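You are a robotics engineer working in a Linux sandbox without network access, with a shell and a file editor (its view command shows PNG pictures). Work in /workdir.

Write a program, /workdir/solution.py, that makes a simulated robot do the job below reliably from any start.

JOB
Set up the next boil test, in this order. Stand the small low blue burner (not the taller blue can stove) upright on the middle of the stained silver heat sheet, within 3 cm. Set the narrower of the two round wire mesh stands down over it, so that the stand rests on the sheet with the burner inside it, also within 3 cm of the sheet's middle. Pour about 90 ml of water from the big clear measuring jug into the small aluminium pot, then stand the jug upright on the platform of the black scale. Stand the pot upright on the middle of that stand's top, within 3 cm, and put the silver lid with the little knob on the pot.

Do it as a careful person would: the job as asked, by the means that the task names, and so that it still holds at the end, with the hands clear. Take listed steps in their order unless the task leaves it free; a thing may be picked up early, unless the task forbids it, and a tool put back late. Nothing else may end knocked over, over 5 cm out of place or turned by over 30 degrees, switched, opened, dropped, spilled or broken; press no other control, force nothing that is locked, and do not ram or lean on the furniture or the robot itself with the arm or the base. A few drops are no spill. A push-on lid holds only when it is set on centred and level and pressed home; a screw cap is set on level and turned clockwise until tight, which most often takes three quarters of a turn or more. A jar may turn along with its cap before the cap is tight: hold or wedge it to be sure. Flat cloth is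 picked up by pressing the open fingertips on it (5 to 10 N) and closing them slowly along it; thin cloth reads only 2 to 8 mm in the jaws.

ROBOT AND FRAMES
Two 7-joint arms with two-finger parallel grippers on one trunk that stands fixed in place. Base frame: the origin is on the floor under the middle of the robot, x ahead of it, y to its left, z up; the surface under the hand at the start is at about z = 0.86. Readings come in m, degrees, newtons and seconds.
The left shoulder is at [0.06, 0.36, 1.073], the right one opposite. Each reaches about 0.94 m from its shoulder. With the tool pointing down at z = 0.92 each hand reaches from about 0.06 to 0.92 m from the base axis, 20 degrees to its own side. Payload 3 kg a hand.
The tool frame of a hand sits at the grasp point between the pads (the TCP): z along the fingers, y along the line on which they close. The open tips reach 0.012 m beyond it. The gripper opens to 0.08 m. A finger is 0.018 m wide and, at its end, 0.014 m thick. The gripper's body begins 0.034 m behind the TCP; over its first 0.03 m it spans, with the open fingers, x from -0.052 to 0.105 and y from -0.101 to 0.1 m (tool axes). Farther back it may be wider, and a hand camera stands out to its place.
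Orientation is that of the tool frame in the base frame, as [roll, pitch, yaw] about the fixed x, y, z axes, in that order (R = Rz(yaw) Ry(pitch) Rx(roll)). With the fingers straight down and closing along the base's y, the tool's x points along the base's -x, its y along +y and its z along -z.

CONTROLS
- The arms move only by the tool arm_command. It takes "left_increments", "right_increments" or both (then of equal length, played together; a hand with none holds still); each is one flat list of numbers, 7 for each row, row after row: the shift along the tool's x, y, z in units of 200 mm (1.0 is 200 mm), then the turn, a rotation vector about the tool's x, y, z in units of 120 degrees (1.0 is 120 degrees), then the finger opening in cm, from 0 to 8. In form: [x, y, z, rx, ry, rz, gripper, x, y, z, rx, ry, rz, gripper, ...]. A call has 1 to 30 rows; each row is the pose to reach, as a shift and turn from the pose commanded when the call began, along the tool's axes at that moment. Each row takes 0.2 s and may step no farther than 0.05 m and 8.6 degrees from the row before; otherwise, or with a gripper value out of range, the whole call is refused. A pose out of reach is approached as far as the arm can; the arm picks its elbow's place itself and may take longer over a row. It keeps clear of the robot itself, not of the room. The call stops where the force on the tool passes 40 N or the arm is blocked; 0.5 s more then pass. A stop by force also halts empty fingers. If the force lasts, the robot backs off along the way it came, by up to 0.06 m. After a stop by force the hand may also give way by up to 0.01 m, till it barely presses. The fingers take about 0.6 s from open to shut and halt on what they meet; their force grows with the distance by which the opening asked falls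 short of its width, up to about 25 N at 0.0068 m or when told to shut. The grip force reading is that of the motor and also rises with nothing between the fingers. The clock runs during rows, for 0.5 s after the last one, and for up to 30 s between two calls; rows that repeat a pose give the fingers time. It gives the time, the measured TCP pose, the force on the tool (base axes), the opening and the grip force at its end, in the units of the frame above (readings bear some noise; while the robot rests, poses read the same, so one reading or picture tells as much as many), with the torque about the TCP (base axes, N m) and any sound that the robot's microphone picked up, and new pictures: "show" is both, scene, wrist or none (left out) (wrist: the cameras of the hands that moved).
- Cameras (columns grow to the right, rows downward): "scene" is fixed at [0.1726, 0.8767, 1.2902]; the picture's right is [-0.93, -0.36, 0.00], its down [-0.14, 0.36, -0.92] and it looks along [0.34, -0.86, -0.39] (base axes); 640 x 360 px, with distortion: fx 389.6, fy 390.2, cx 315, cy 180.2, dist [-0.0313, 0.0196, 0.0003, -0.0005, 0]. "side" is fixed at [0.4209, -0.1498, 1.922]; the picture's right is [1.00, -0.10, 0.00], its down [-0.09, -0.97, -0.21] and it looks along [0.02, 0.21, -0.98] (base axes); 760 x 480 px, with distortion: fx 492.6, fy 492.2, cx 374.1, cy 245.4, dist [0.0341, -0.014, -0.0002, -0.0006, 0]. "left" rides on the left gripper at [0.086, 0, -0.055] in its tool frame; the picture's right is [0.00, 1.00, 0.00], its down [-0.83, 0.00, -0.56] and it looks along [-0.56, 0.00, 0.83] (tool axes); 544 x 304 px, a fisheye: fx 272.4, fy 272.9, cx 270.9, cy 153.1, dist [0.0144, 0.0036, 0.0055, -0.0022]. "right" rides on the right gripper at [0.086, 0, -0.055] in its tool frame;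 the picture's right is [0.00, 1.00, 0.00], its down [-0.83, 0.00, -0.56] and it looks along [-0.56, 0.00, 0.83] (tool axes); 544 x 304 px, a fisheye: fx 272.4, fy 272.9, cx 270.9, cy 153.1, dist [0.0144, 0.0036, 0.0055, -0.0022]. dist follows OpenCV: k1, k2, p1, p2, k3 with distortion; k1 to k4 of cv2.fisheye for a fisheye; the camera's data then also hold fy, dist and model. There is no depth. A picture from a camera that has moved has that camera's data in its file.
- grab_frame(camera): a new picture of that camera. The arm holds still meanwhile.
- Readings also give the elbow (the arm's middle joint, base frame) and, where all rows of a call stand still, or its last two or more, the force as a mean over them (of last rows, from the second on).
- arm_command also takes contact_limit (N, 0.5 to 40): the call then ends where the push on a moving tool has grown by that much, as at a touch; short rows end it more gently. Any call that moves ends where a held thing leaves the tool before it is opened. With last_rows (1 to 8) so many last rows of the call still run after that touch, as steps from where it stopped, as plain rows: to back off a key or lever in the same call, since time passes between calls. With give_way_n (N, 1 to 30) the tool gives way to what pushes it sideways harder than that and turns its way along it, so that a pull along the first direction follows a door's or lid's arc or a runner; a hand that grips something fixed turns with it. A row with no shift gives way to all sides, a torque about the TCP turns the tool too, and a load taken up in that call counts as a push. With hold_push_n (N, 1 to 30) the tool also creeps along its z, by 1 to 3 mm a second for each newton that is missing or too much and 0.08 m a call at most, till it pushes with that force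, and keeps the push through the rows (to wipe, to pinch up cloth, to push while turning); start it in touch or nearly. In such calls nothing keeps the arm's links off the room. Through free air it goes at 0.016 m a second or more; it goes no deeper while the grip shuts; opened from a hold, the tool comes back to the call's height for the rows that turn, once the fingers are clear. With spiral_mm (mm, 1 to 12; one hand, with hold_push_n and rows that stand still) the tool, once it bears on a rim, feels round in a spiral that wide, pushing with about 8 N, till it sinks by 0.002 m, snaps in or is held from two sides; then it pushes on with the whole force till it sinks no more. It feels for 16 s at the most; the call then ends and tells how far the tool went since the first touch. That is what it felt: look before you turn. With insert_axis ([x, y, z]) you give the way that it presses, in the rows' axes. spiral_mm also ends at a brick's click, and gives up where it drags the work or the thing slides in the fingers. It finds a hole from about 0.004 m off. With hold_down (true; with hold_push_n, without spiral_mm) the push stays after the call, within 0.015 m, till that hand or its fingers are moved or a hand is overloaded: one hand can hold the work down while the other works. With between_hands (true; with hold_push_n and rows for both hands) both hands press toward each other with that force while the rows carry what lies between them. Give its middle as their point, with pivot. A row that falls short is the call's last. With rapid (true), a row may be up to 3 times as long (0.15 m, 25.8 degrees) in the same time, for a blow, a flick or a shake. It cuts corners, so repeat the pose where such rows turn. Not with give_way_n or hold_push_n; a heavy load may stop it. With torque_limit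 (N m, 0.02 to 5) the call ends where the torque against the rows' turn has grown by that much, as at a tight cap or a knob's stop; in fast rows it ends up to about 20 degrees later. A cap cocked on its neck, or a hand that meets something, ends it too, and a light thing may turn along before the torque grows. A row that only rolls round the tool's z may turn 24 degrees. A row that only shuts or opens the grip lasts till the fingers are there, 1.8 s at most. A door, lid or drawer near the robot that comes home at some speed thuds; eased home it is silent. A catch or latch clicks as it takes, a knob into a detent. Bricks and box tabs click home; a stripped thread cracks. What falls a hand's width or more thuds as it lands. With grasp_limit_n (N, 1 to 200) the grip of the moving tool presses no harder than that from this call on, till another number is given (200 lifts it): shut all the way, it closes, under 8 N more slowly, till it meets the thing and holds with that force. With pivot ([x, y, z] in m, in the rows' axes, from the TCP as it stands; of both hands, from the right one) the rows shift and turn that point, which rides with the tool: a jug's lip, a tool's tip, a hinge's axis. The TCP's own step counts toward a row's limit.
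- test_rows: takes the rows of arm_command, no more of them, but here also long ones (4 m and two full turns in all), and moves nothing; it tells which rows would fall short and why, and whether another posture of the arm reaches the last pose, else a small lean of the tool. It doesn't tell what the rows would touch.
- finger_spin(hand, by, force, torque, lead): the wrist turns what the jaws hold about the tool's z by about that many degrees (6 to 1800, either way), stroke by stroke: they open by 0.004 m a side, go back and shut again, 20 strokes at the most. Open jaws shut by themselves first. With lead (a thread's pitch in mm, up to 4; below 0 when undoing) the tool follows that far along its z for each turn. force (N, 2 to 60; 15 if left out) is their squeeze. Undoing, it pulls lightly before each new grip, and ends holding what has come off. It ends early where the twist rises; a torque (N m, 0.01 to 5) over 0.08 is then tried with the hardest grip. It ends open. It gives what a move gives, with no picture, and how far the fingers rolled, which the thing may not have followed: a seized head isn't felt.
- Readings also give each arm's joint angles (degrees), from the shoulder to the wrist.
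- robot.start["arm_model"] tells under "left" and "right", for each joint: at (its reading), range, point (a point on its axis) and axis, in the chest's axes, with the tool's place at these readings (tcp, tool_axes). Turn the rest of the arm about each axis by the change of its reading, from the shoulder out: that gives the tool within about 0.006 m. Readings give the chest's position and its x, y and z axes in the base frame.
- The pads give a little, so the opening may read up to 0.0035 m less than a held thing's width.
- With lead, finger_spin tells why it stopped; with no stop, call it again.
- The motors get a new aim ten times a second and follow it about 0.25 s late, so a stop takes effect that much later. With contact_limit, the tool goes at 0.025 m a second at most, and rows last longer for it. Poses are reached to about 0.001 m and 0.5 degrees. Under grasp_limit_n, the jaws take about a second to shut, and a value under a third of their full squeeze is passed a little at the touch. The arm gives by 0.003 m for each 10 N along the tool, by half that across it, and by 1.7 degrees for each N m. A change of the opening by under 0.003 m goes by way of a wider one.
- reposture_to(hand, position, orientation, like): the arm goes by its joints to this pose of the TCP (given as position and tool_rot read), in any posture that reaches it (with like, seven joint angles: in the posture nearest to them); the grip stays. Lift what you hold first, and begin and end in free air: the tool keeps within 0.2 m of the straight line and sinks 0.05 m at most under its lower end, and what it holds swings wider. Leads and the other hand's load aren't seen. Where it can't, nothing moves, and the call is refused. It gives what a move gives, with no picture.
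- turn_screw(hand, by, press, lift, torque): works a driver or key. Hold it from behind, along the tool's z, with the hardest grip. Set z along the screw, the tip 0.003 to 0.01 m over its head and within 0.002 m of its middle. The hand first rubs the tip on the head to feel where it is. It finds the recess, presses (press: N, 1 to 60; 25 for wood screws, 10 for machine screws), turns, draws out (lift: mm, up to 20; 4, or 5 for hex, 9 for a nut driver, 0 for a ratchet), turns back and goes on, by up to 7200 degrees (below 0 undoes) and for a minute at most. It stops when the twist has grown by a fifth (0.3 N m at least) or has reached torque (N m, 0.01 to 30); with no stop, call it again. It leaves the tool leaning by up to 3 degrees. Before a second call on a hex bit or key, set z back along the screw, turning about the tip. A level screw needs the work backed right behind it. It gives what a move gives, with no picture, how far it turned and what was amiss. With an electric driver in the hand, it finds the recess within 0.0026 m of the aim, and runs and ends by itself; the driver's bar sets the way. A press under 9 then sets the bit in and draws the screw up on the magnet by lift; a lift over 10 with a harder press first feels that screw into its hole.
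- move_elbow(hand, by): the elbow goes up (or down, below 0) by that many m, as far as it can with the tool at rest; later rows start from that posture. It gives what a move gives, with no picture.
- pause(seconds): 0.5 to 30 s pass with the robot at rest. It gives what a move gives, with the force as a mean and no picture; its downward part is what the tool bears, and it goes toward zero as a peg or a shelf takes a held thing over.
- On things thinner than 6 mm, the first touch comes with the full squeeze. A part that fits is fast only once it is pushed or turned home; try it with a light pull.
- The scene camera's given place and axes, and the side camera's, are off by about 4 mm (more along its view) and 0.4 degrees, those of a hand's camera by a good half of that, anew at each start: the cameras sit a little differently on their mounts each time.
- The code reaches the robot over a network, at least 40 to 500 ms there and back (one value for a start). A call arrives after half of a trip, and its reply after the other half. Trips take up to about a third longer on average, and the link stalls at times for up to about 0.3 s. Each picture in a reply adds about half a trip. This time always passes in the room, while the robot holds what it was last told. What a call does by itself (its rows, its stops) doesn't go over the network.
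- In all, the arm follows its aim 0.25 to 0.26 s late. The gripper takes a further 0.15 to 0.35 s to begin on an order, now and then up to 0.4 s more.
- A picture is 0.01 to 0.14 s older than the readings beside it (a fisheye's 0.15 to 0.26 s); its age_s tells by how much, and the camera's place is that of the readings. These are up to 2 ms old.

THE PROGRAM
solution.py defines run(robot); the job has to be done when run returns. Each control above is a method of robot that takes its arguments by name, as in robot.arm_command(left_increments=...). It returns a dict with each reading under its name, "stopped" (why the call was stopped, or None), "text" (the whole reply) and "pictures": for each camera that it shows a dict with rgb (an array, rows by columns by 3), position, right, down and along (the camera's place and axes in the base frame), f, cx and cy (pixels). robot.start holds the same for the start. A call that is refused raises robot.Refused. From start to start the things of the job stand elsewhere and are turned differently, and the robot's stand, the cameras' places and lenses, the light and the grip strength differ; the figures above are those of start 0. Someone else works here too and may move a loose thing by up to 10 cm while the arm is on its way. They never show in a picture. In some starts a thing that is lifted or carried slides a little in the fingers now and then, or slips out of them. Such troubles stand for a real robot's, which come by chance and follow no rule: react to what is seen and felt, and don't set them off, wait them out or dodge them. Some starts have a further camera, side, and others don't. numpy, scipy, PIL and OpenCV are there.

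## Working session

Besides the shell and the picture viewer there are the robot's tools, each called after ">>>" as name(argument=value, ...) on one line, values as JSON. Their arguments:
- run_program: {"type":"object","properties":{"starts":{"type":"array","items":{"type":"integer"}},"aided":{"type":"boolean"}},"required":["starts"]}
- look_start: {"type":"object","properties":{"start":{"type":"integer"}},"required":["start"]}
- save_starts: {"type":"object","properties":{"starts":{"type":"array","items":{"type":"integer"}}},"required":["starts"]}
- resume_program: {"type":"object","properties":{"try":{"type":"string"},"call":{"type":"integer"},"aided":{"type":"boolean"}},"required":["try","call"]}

Start 0 reads:
time: 0.0
left_position: [0.5071, 0.2816, 1.2062]
left_tool_rot: [-180.0, 0.0, 180.0]
left_wrist_force: [0.7, 0.7, 0.6]
left_moment: [-0.02, -0.01, -0.01]
left_opening: 0.0803
left_finger_force: 0.0
left_joint angles: [3.5, -19.4, 5.5, 119.3, 1.8, 80.1, 8.3]
left_elbow: [0.0311, 0.3532, 1.3979]
right_position: [0.6477, -0.1026, 1.1534]
right_tool_rot: [180.0, 0.0, -180.0]
right_wrist_force: [0.3, 0.0, 0.1]
right_moment: [0.02, -0.01, 0.01]
right_opening: 0.08
right_finger_force: 0.1
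right_joint angles: [19.9, 14.9, 4.4, 86.8, -1.2, 78.3, 24.4]
right_elbow: [0.207, -0.2993, 1.3596]
chest position: [-0.0001, 0.0001, 1.073]
chest axes: [[1.0, -0.0002, 0.0], [0.0002, 1.0, 0.0], [0.0, 0.0, 1.0]]
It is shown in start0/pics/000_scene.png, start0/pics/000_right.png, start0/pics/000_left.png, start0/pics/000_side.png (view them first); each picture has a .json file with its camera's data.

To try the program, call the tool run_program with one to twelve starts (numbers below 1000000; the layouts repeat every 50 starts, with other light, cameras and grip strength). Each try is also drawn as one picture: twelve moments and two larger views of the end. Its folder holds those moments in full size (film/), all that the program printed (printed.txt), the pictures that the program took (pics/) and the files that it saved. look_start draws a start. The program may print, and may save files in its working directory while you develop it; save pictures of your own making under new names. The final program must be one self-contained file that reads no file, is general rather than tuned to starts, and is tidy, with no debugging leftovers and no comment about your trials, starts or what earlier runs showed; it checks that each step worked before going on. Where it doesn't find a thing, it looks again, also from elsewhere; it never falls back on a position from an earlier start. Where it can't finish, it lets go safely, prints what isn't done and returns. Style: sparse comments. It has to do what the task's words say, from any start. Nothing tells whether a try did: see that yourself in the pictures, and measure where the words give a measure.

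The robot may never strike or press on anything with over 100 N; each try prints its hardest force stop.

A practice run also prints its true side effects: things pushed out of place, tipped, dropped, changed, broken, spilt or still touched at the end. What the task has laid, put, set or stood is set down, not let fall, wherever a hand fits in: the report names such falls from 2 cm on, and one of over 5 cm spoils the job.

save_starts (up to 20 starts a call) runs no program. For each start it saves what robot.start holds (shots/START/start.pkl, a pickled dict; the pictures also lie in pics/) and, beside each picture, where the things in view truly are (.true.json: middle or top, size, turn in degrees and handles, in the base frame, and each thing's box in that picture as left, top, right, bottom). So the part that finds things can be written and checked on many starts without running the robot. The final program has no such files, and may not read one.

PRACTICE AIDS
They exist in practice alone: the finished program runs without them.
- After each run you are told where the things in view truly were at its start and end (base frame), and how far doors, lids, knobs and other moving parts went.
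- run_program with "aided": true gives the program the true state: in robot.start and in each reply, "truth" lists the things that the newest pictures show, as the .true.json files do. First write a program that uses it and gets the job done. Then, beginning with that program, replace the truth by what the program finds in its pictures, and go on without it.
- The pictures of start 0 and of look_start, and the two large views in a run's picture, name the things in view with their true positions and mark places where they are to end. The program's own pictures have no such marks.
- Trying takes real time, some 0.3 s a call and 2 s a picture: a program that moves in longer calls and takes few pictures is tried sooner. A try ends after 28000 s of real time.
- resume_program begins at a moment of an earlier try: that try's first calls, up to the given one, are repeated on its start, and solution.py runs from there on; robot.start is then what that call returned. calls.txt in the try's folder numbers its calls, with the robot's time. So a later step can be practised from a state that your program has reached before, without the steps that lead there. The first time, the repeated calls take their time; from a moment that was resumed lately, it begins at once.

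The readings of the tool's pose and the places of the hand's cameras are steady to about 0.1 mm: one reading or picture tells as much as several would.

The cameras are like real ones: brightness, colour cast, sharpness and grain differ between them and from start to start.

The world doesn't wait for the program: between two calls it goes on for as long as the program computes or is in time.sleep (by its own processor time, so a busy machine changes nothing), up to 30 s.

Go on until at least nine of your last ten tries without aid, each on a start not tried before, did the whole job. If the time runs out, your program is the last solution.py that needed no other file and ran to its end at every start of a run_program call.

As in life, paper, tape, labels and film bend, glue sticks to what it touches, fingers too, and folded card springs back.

```bash
cd /workdir; ls -la . start0 start0/pics; cat start0/pics/*.json; nproc; free -g; python3 -c "import cv2, scipy, numpy; print(cv2.__version__, scipy.__version__, numpy.__version__)"; pip list 2>/dev/null
```

```text
.:
total 16
drwxr-xr-x  4 agent agent 4096 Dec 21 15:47 .
drwxr-xr-x 22 root  root  4096 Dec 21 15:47 ..
drwxr-xr-x  2 agent agent 4096 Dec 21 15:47 pics
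drwxr-xr-x  3 agent agent 4096 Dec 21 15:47 start0

start0:
total 12
drwxr-xr-x 3 agent agent 4096 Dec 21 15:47 .
drwxr-xr-x 4 agent agent 4096 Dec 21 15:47 ..
drwxr-xr-x 2 agent agent 4096 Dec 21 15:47 pics

start0/pics:
total 1324
drwxr-xr-x 2 agent agent   4096 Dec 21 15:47 .
drwxr-xr-x 3 agent agent   4096 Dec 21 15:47 ..
-rw-r--r-- 1 agent agent    271 Jan  1  1970 000_left.json
-rw-r--r-- 1 agent agent 249244 Jan  1  1970 000_left.png
-rw-r--r-- 1 agent agent    274 Jan  1  1970 000_right.json
-rw-r--r-- 1 agent agent 241653 Jan  1  1970 000_right.png
-rw-r--r-- 1 agent agent    278 Jan  1  1970 000_scene.json
-rw-r--r-- 1 agent agent 328114 Jan  1  1970 000_scene.png
-rw-r--r-- 1 agent agent    277 Jan  1  1970 000_side.json
-rw-r--r-- 1 agent agent 504942 Jan  1  1970 000_side.png
{"position": [0.4212, 0.2815, 1.261], "right": [0.0008, 1.0, -0.0007], "down": [0.8269, -0.0002, 0.5624], "along": [0.5624, -0.001, -0.8269], "f": 272.4, "cx": 270.9, "cy": 153.1, "fy": 272.9, "dist": [0.0144, 0.0036, 0.0055, -0.0022], "model": "fisheye", "age_s": 0.235}{"position": [0.5623, -0.1019, 1.2081], "right": [0.0006, 1.0, -0.0005], "down": [0.8266, -0.0002, 0.5628], "along": [0.5628, -0.0008, -0.8266], "f": 272.4, "cx": 270.9, "cy": 153.1, "fy": 272.9, "dist": [0.0144, 0.0036, 0.0055, -0.0022], "model": "fisheye", "age_s": 0.196}{"position": [0.1726, 0.8767, 1.2902], "right": [-0.9313, -0.3642, 0.0], "down": [-0.1403, 0.3587, -0.9228], "along": [0.3361, -0.8595, -0.3852], "f": 389.6, "cx": 315.0, "cy": 180.2, "fy": 390.2, "dist": [-0.0313, 0.0196, 0.0003, -0.0005, 0], "model": "radial", "age_s": 0.116}{"position": [0.4209, -0.1498, 1.922], "right": [0.9954, -0.0956, 0.0], "down": [-0.0935, -0.9737, -0.2076], "along": [0.0198, 0.2066, -0.9782], "f": 492.6, "cx": 374.1, "cy": 245.4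, "fy": 492.2, "dist": [0.0341, -0.014, -0.0002, -0.0006, 0], "model": "radial", "age_s": 0.114}2
               total        used        free      shared  buff/cache   available
Mem:               3           0           3           0           0           3
Swap:              0           0           0
4.12.0 1.16.1 2.3.5
```

View /workdir/start0/pics/000_scene.png

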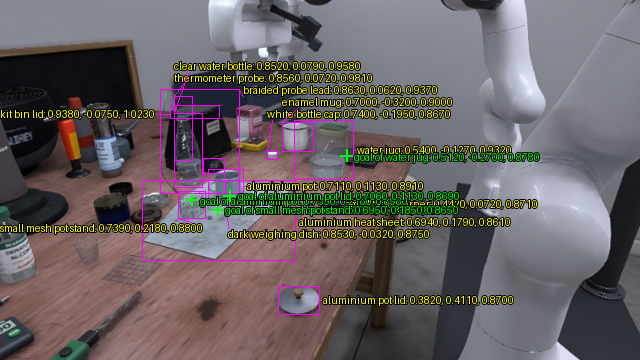

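View /workdir/start0/pics/000_side.png

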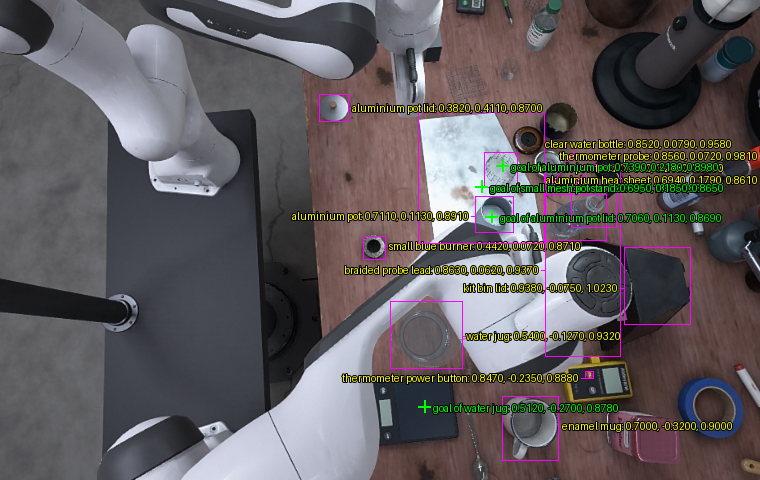

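View /workdir/start0/pics/000_left.png

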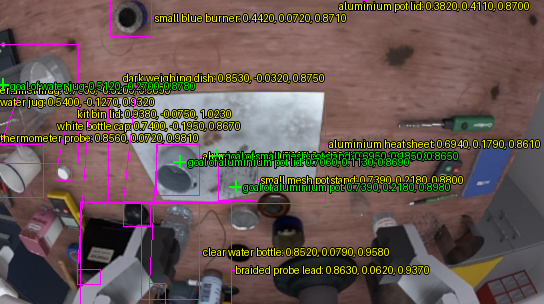

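View /workdir/start0/pics/000_right.png

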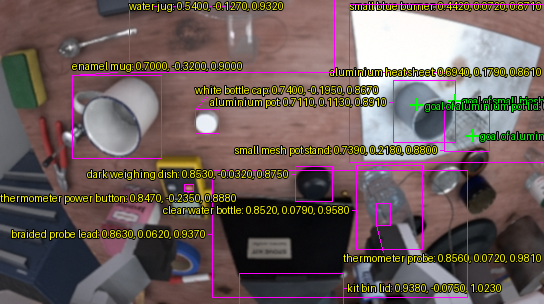

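>>> save_starts(starts=[0,1,2,3,4,5,6,7,8,9,10,11,12,13,14,15,16,17,18,19])

```text
shots/0: start.pkl, pics/000_scene.true.json, pics/000_right.true.json, pics/000_left.true.json, pics/000_side.true.json
shots/1: start.pkl, pics/000_scene.true.json, pics/000_right.true.json, pics/000_left.true.json, pics/000_side.true.json
shots/2: start.pkl, pics/000_scene.true.json, pics/000_right.true.json, pics/000_left.true.json, pics/000_side.true.json
shots/3: start.pkl, pics/000_scene.true.json, pics/000_right.true.json, pics/000_left.true.json, pics/000_side.true.json
shots/4: start.pkl, pics/000_scene.true.json, pics/000_right.true.json, pics/000_left.true.json, pics/000_side.true.json
shots/5: start.pkl, pics/000_scene.true.json, pics/000_right.true.json, pics/000_left.true.json, pics/000_side.true.json
shots/6: start.pkl, pics/000_scene.true.json, pics/000_right.true.json, pics/000_left.true.json, pics/000_side.true.json
shots/7: start.pkl, pics/000_scene.true.json, pics/000_right.true.json, pics/000_left.true.json, pics/000_side.true.json
shots/8: start.pkl, pics/000_scene.true.json, pics/000_right.true.json, pics/000_left.true.json, pics/000_side.true.json
shots/9: start.pkl, pics/000_scene.true.json, pics/000_right.true.json, pics/000_left.true.json, pics/000_side.true.json
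shots/10: start.pkl, pics/000_scene.true.json, pics/000_right.true.json, pics/000_left.true.json, pics/000_side.true.json
shots/11: start.pkl, pics/000_scene.true.json, pics/000_right.true.json, pics/000_left.true.json, pics/000_side.true.json
shots/12: start.pkl, pics/000_scene.true.json, pics/000_right.true.json, pics/000_left.true.json, pics/000_side.true.json
shots/13: start.pkl, pics/000_scene.true.json, pics/000_right.true.json, pics/000_left.true.json, pics/000_side.true.json
shots/14: start.pkl, pics/000_scene.true.json, pics/000_right.true.json, pics/000_left.true.json, pics/000_side.true.json
shots/15: start.pkl, pics/000_scene.true.json, pics/000_right.true.json, pics/000_left.true.json, pics/000_side.true.json
shots/16: start.pkl, pics/000_scene.true.json, pics/000_right.true.json, pics/000_left.true.json, pics/000_side.true.json
shots/17: start.pkl, pics/000_scene.true.json, pics/000_right.true.json, pics/000_left.true.json, pics/000_side.true.json
shots/18: start.pkl, pics/000_scene.true.json, pics/000_right.true.json, pics/000_left.true.json, pics/000_side.true.json
shots/19: start.pkl, pics/000_scene.true.json, pics/000_right.true.json, pics/000_left.true.json, pics/000_side.true.json
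```

```bash
cd /workdir; ls -la shots/0 shots/0/pics; cat shots/0/pics/000_side.true.json; echo; python3 -c "
import pickle
d=pickle.load(open('shots/0/start.pkl','rb'))
for k,v in d.items():
    if k=='pictures':
        for c,p in v.items(): print(c,{a:(b if a!='rgb' else b.shape) for a,b in p.items()})
    else: print(k,':',v)
"
```

```text
shots/0:
total 2732
drwxr-xr-x  3 agent agent    4096 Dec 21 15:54 .
drwxr-xr-x 22 agent agent    4096 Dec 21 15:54 ..
drwxr-xr-x  2 agent agent    4096 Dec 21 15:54 pics
-rw-r--r--  1 agent agent 2783304 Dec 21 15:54 start.pkl

shots/0/pics:
total 1260
drwxr-xr-x 2 agent agent   4096 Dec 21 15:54 .
drwxr-xr-x 3 agent agent   4096 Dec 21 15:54 ..
-rw-r--r-- 1 agent agent    271 Jan  1  1970 000_left.json
-rw-r--r-- 1 agent agent 224198 Jan  1  1970 000_left.png
-rw-r--r-- 1 agent agent   2872 Jan  1  1970 000_left.true.json
-rw-r--r-- 1 agent agent    274 Jan  1  1970 000_right.json
-rw-r--r-- 1 agent agent 216479 Jan  1  1970 000_right.png
-rw-r--r-- 1 agent agent   2880 Jan  1  1970 000_right.true.json
-rw-r--r-- 1 agent agent    278 Jan  1  1970 000_scene.json
-rw-r--r-- 1 agent agent 307188 Jan  1  1970 000_scene.png
-rw-r--r-- 1 agent agent   2882 Jan  1  1970 000_scene.true.json
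-rw-r--r-- 1 agent agent    277 Jan  1  1970 000_side.json
-rw-r--r-- 1 agent agent 496485 Jan  1  1970 000_side.png
-rw-r--r-- 1 agent agent   2854 Jan  1  1970 000_side.true.json
{"time_s": 0.0, "things": [{"name": "small blue burner", "centre": [0.442, 0.072, 0.871], "size": [0.049, 0.049, 0.022], "yaw": -154.0, "tilt": 0, "foot_top_z": [0.86, 0.882], "box": [363, 236, 385, 259]}, {"name": "aluminium heat sheet", "centre": [0.694, 0.179, 0.861], "size": [0.371, 0.238, 0.002], "yaw": -90.0, "tilt": 0, "foot_top_z": [0.86, 0.862], "box": [418, 112, 544, 243]}, {"name": "small mesh pot stand", "centre": [0.739, 0.218, 0.88], "size": [0.071, 0.056, 0.037], "yaw": -62.0, "tilt": 0, "foot_top_z": [0.862, 0.898], "box": [484, 152, 517, 187]}, {"name": "water jug", "centre": [0.54, -0.127, 0.932], "size": [0.173, 0.12, 0.145], "yaw": 0.0, "tilt": 0, "foot_top_z": [0.86, 1.005], "handles": [[0.62, -0.126, 0.94]], "box": [390, 301, 462, 368]}, {"name": "aluminium pot", "centre": [0.711, 0.113, 0.891], "size": [0.068, 0.078, 0.059], "yaw": -90.0, "tilt": 0, "foot_top_z": [0.862, 0.92], "box": [475, 196, 513, 232]}, {"name": "scale platform", "top": [0.512, -0.27, 0.878], "size": [0.104, 0.104], "yaw": -90.0}, {"name": "small mesh pot stand top", "top": [0.739, 0.218, 0.898], "size": [0.07, 0.07], "yaw": -90.0}, {"name": "aluminium pot lid", "centre": [0.382, 0.411, 0.87], "size": [0.067, 0.067, 0.021], "yaw": 106.0, "tilt": 0, "foot_top_z": [0.86, 0.881], "box": [319, 94, 348, 121]}, {"name": "thermometer probe", "centre": [0.856, 0.072, 0.981], "size": [0.01, 0.01, 0.236], "yaw": -90.0, "tilt": 7, "foot_top_z": [0.863, 1.099], "box": [571, 189, 616, 227]}, {"name": "white bottle cap", "centre": [0.74, -0.195, 0.867], "size": [0.031, 0.031, 0.014], "yaw": -90.0, "tilt": 0, "foot_top_z":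 [0.86, 0.874]}, {"name": "kit bin lid", "centre": [0.938, -0.075, 1.023], "handles": [[0.889, -0.075, 1.023]], "moves": "turns", "axis": [0.0, 1.0, 0.0], "pivot": [0.995, -0.075, 1.022], "now": -0.0, "shut_open": [0.0, 110.0], "box": [624, 247, 690, 324]}, {"name": "enamel mug", "centre": [0.7, -0.32, 0.9], "size": [0.118, 0.086, 0.08], "yaw": -120.0, "tilt": 0, "foot_top_z": [0.86, 0.94], "handles": [[0.672, -0.369, 0.911]], "box": [502, 396, 558, 460]}, {"name": "braided probe lead", "centre": [0.863, 0.062, 0.937], "corners": [[0.869, -0.201, 0.876], [0.841, 0.191, 0.94], [0.84, 0.19, 0.928], [0.869, -0.201, 0.876]], "top_z": 1.12, "box": [545, 164, 620, 356]}, {"name": "clear water bottle", "centre": [0.852, 0.079, 0.958], "size": [0.066, 0.065, 0.196], "yaw": -90.0, "tilt": 0, "foot_top_z": [0.86, 1.056], "box": [545, 194, 606, 240]}, {"name": "dark weighing dish", "centre": [0.853, -0.032, 0.875], "size": [0.062, 0.062, 0.029], "yaw": -90.0, "tilt": 0, "foot_top_z": [0.86, 0.889]}, {"name": "thermometer power button", "centre": [0.847, -0.235, 0.888], "handles": [[0.847, -0.235, 0.89]], "moves": "slides", "axis": [0.0, 0.0, -1.0], "now": -0.0, "shut_open": [0.0, 0.002], "box": [585, 371, 593, 378]}]}
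stopped : None
text : time: 0.0
left_position: [0.5071, 0.2816, 1.2062]
left_tool_rot: [-180.0, 0.0, 180.0]
left_wrist_force: [0.7, 0.7, 0.6]
left_moment: [-0.02, -0.01, -0.01]
left_opening: 0.0803
left_finger_force: 0.0
left_joint angles: [3.5, -19.4, 5.5, 119.3, 1.8, 80.1, 8.3]
left_elbow: [0.0311, 0.3532, 1.3979]
right_position: [0.6477, -0.1026, 1.1534]
right_tool_rot: [180.0, 0.0, -180.0]
right_wrist_force: [0.3, 0.0, 0.1]
right_moment: [0.02, -0.01, 0.01]
right_opening: 0.08
right_finger_force: 0.1
right_joint angles: [19.9, 14.9, 4.4, 86.8, -1.2, 78.3, 24.4]
right_elbow: [0.207, -0.2993, 1.3596]
chest position: [-0.0001, 0.0001, 1.073]
chest axes: [[1.0, -0.0002, 0.0], [0.0002, 1.0, 0.0], [0.0, 0.0, 1.0]]
time : 0.0
left_position : [0.5071, 0.2816, 1.2062]
left_tool_rot : [-180.0, 0.0, 180.0]
left_wrist_force : [0.7, 0.7, 0.6]
left_moment : [-0.02, -0.01, -0.01]
left_opening : 0.0803
left_finger_force : 0.0
left_joint angles : [3.5, -19.4, 5.5, 119.3, 1.8, 80.1, 8.3]
left_elbow : [0.0311, 0.3532, 1.3979]
right_position : [0.6477, -0.1026, 1.1534]
right_tool_rot : [180.0, 0.0, -180.0]
right_wrist_force : [0.3, 0.0, 0.1]
right_moment : [0.02, -0.01, 0.01]
right_opening : 0.08
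right_finger_force : 0.1
right_joint angles : [19.9, 14.9, 4.4, 86.8, -1.2, 78.3, 24.4]
right_elbow : [0.207, -0.2993, 1.3596]
chest position : [-0.0001, 0.0001, 1.073]
chest axes : [[1.0, -0.0002, 0.0], [0.0002, 1.0, 0.0], [0.0, 0.0, 1.0]]
scene {'position': array([0.1726, 0.8767, 1.2902]), 'right': array([-0.9313, -0.3642,  0.    ]), 'down': array([-0.1403,  0.3587, -0.9228]), 'along': array([ 0.3361, -0.8595, -0.3852]), 'f': 389.6, 'cx': 315.0, 'cy': 180.2, 'fy': 390.2, 'dist': array([-0.0313,  0.0196,  0.0003, -0.0005,  0.    ]), 'model': 'radial', 'age_s': 0.116, 'rgb': (360, 640, 3)}
right {'position': array([ 0.5623, -0.1019,  1.2081]), 'right': array([ 6.e-04,  1.e+00, -5.e-04]), 'down': array([ 8.266e-01, -2.000e-04,  5.628e-01]), 'along': array([ 5.628e-01, -8.000e-04, -8.266e-01]), 'f': 272.4, 'cx': 270.9, 'cy': 153.1, 'fy': 272.9, 'dist': array([ 0.0144,  0.0036,  0.0055, -0.0022]), 'model': 'fisheye', 'age_s': 0.196, 'rgb': (304, 544, 3)}
left {'position': array([0.4212, 0.2815, 1.261 ]), 'right': array([ 8.e-04,  1.e+00, -7.e-04]), 'down': array([ 8.269e-01, -2.000e-04,  5.624e-01]), 'along': array([ 0.5624, -0.001 , -0.8269]), 'f': 272.4, 'cx': 270.9, 'cy': 153.1, 'fy': 272.9, 'dist': array([ 0.0144,  0.0036,  0.0055, -0.0022]), 'model': 'fisheye', 'age_s': 0.235, 'rgb': (304, 544, 3)}
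side {'position': array([ 0.4209, -0.1498,  1.922 ]), 'right': array([ 0.9954, -0.0956,  0.    ]), 'down': array([-0.0935, -0.9737, -0.2076]), 'along': array([ 0.0198,  0.2066, -0.9782]), 'f': 492.6, 'cx': 374.1, 'cy': 245.4, 'fy': 492.2, 'dist': array([ 0.0341, -0.014 , -0.0002, -0.0006,  0.    ]), 'model': 'radial', 'age_s': 0.114, 'rgb': (480, 760, 3)}
arm_model : {'left': {'at': [3.47, -19.44, 5.47, 119.3, 1.84, 80.07, 8.3], 'range': [[-164.0, 164.0], [-99.0, 99.0], [-164.0, 164.0], [6.0, 174.0], [-164.0, 164.0], [-33.0, 179.0], [-209.0, 119.0]], 'point': [[0.06, 0.36, 0.0], [0.06, 0.36, 0.0], [-0.045, 0.3664, 0.298], [0.0319, 0.3538, 0.3253], [0.4198, 0.2944, 0.3403], [0.4198, 0.2944, 0.3403], [0.5069, 0.2817, 0.2332]], 'axis': [[0.0, 0.0, -1.0], [0.0606, 0.9982, 0.0], [0.3322, -0.0202, -0.943], [0.1501, 0.9882, 0.0317], [-0.9746, 0.1425, 0.1726], [0.1447, 0.9895, 0.0], [0.0001, 0.0, 1.0]], 'slides': [False, False, False, False, False, False, False], 'tcp': [0.5069, 0.2817, 0.1332], 'tool_axes': [[-1.0, 0.0003, 0.0001], [0.0003, 1.0, 0.0], [-0.0001, 0.0, -1.0]]}, 'right': {'at': [19.9, 14.9, 4.39, 86.8, -1.15, 78.33, 24.39], 'range': [[-164.0, 164.0], [-99.0, 99.0], [-164.0, 164.0], [6.0, 174.0], [-164.0, 164.0], [-33.0, 179.0], [-209.0, 119.0]], 'point': [[0.06, -0.36, 0.0], [0.06, -0.36, 0.0], [0.1364, -0.3323, 0.3054], [0.209, -0.2993, 0.2842], [0.5674, -0.1387, 0.2874], [0.5674, -0.1387, 0.2874], [0.6476, -0.1024, 0.1804]], 'axis': [[0.0, 0.0, 1.0], [-0.3404, 0.9403, 0.0], [0.2418, 0.0876, 0.9664], [-0.409, 0.9123, 0.0197], [0.892, 0.4043, -0.202], [-0.4128, 0.9108, 0.0], [0.0002, 0.0001, -1.0]], 'slides': [False, False, False, False, False, False, False], 'tcp': [0.6476, -0.1024, 0.0804], 'tool_axes': [[-1.0, 0.0001, -0.0002], [0.0001, 1.0, 0.0001], [0.0002, 0.0001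, -1.0]]}}
```

View /workdir/shots/0/pics/000_side.png

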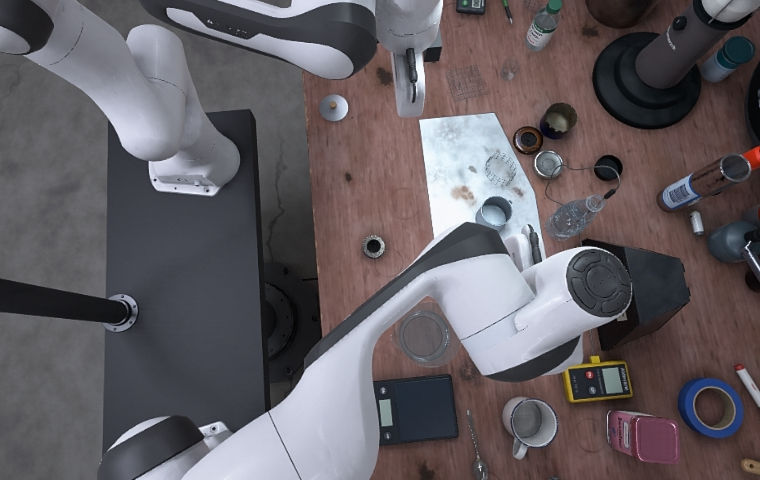

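View /workdir/shots/0/pics/000_scene.png

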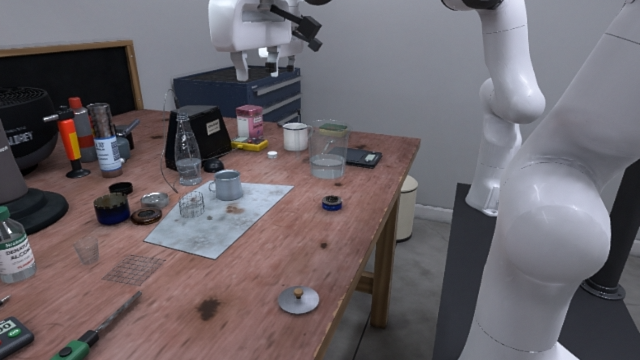

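>>> save_starts(starts=[20,21,22,23,24,25,26,27,28,29,30,31,32,33,34,35,36,37,38,39])

```text
shots/20: start.pkl, pics/000_scene.true.json, pics/000_right.true.json, pics/000_left.true.json, pics/000_side.true.json
shots/21: start.pkl, pics/000_scene.true.json, pics/000_right.true.json, pics/000_left.true.json, pics/000_side.true.json
shots/22: start.pkl, pics/000_scene.true.json, pics/000_right.true.json, pics/000_left.true.json, pics/000_side.true.json
shots/23: start.pkl, pics/000_scene.true.json, pics/000_right.true.json, pics/000_left.true.json, pics/000_side.true.json
shots/24: start.pkl, pics/000_scene.true.json, pics/000_right.true.json, pics/000_left.true.json, pics/000_side.true.json
shots/25: start.pkl, pics/000_scene.true.json, pics/000_right.true.json, pics/000_left.true.json, pics/000_side.true.json
shots/26: start.pkl, pics/000_scene.true.json, pics/000_right.true.json, pics/000_left.true.json, pics/000_side.true.json
shots/27: start.pkl, pics/000_scene.true.json, pics/000_right.true.json, pics/000_left.true.json, pics/000_side.true.json
shots/28: start.pkl, pics/000_scene.true.json, pics/000_right.true.json, pics/000_left.true.json, pics/000_side.true.json
shots/29: start.pkl, pics/000_scene.true.json, pics/000_right.true.json, pics/000_left.true.json, pics/000_side.true.json
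shots/30: start.pkl, pics/000_scene.true.json, pics/000_right.true.json, pics/000_left.true.json, pics/000_side.true.json
shots/31: start.pkl, pics/000_scene.true.json, pics/000_right.true.json, pics/000_left.true.json, pics/000_side.true.json
shots/32: start.pkl, pics/000_scene.true.json, pics/000_right.true.json, pics/000_left.true.json, pics/000_side.true.json
shots/33: start.pkl, pics/000_scene.true.json, pics/000_right.true.json, pics/000_left.true.json, pics/000_side.true.json
shots/34: start.pkl, pics/000_scene.true.json, pics/000_right.true.json, pics/000_left.true.json, pics/000_side.true.json
shots/35: start.pkl, pics/000_scene.true.json, pics/000_right.true.json, pics/000_left.true.json, pics/000_side.true.json
shots/36: start.pkl, pics/000_scene.true.json, pics/000_right.true.json, pics/000_left.true.json, pics/000_side.true.json
shots/37: start.pkl, pics/000_scene.true.json, pics/000_right.true.json, pics/000_left.true.json, pics/000_side.true.json
shots/38: start.pkl, pics/000_scene.true.json, pics/000_right.true.json, pics/000_left.true.json, pics/000_side.true.json
shots/39: start.pkl, pics/000_scene.true.json, pics/000_right.true.json, pics/000_left.true.json, pics/000_side.true.json
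```

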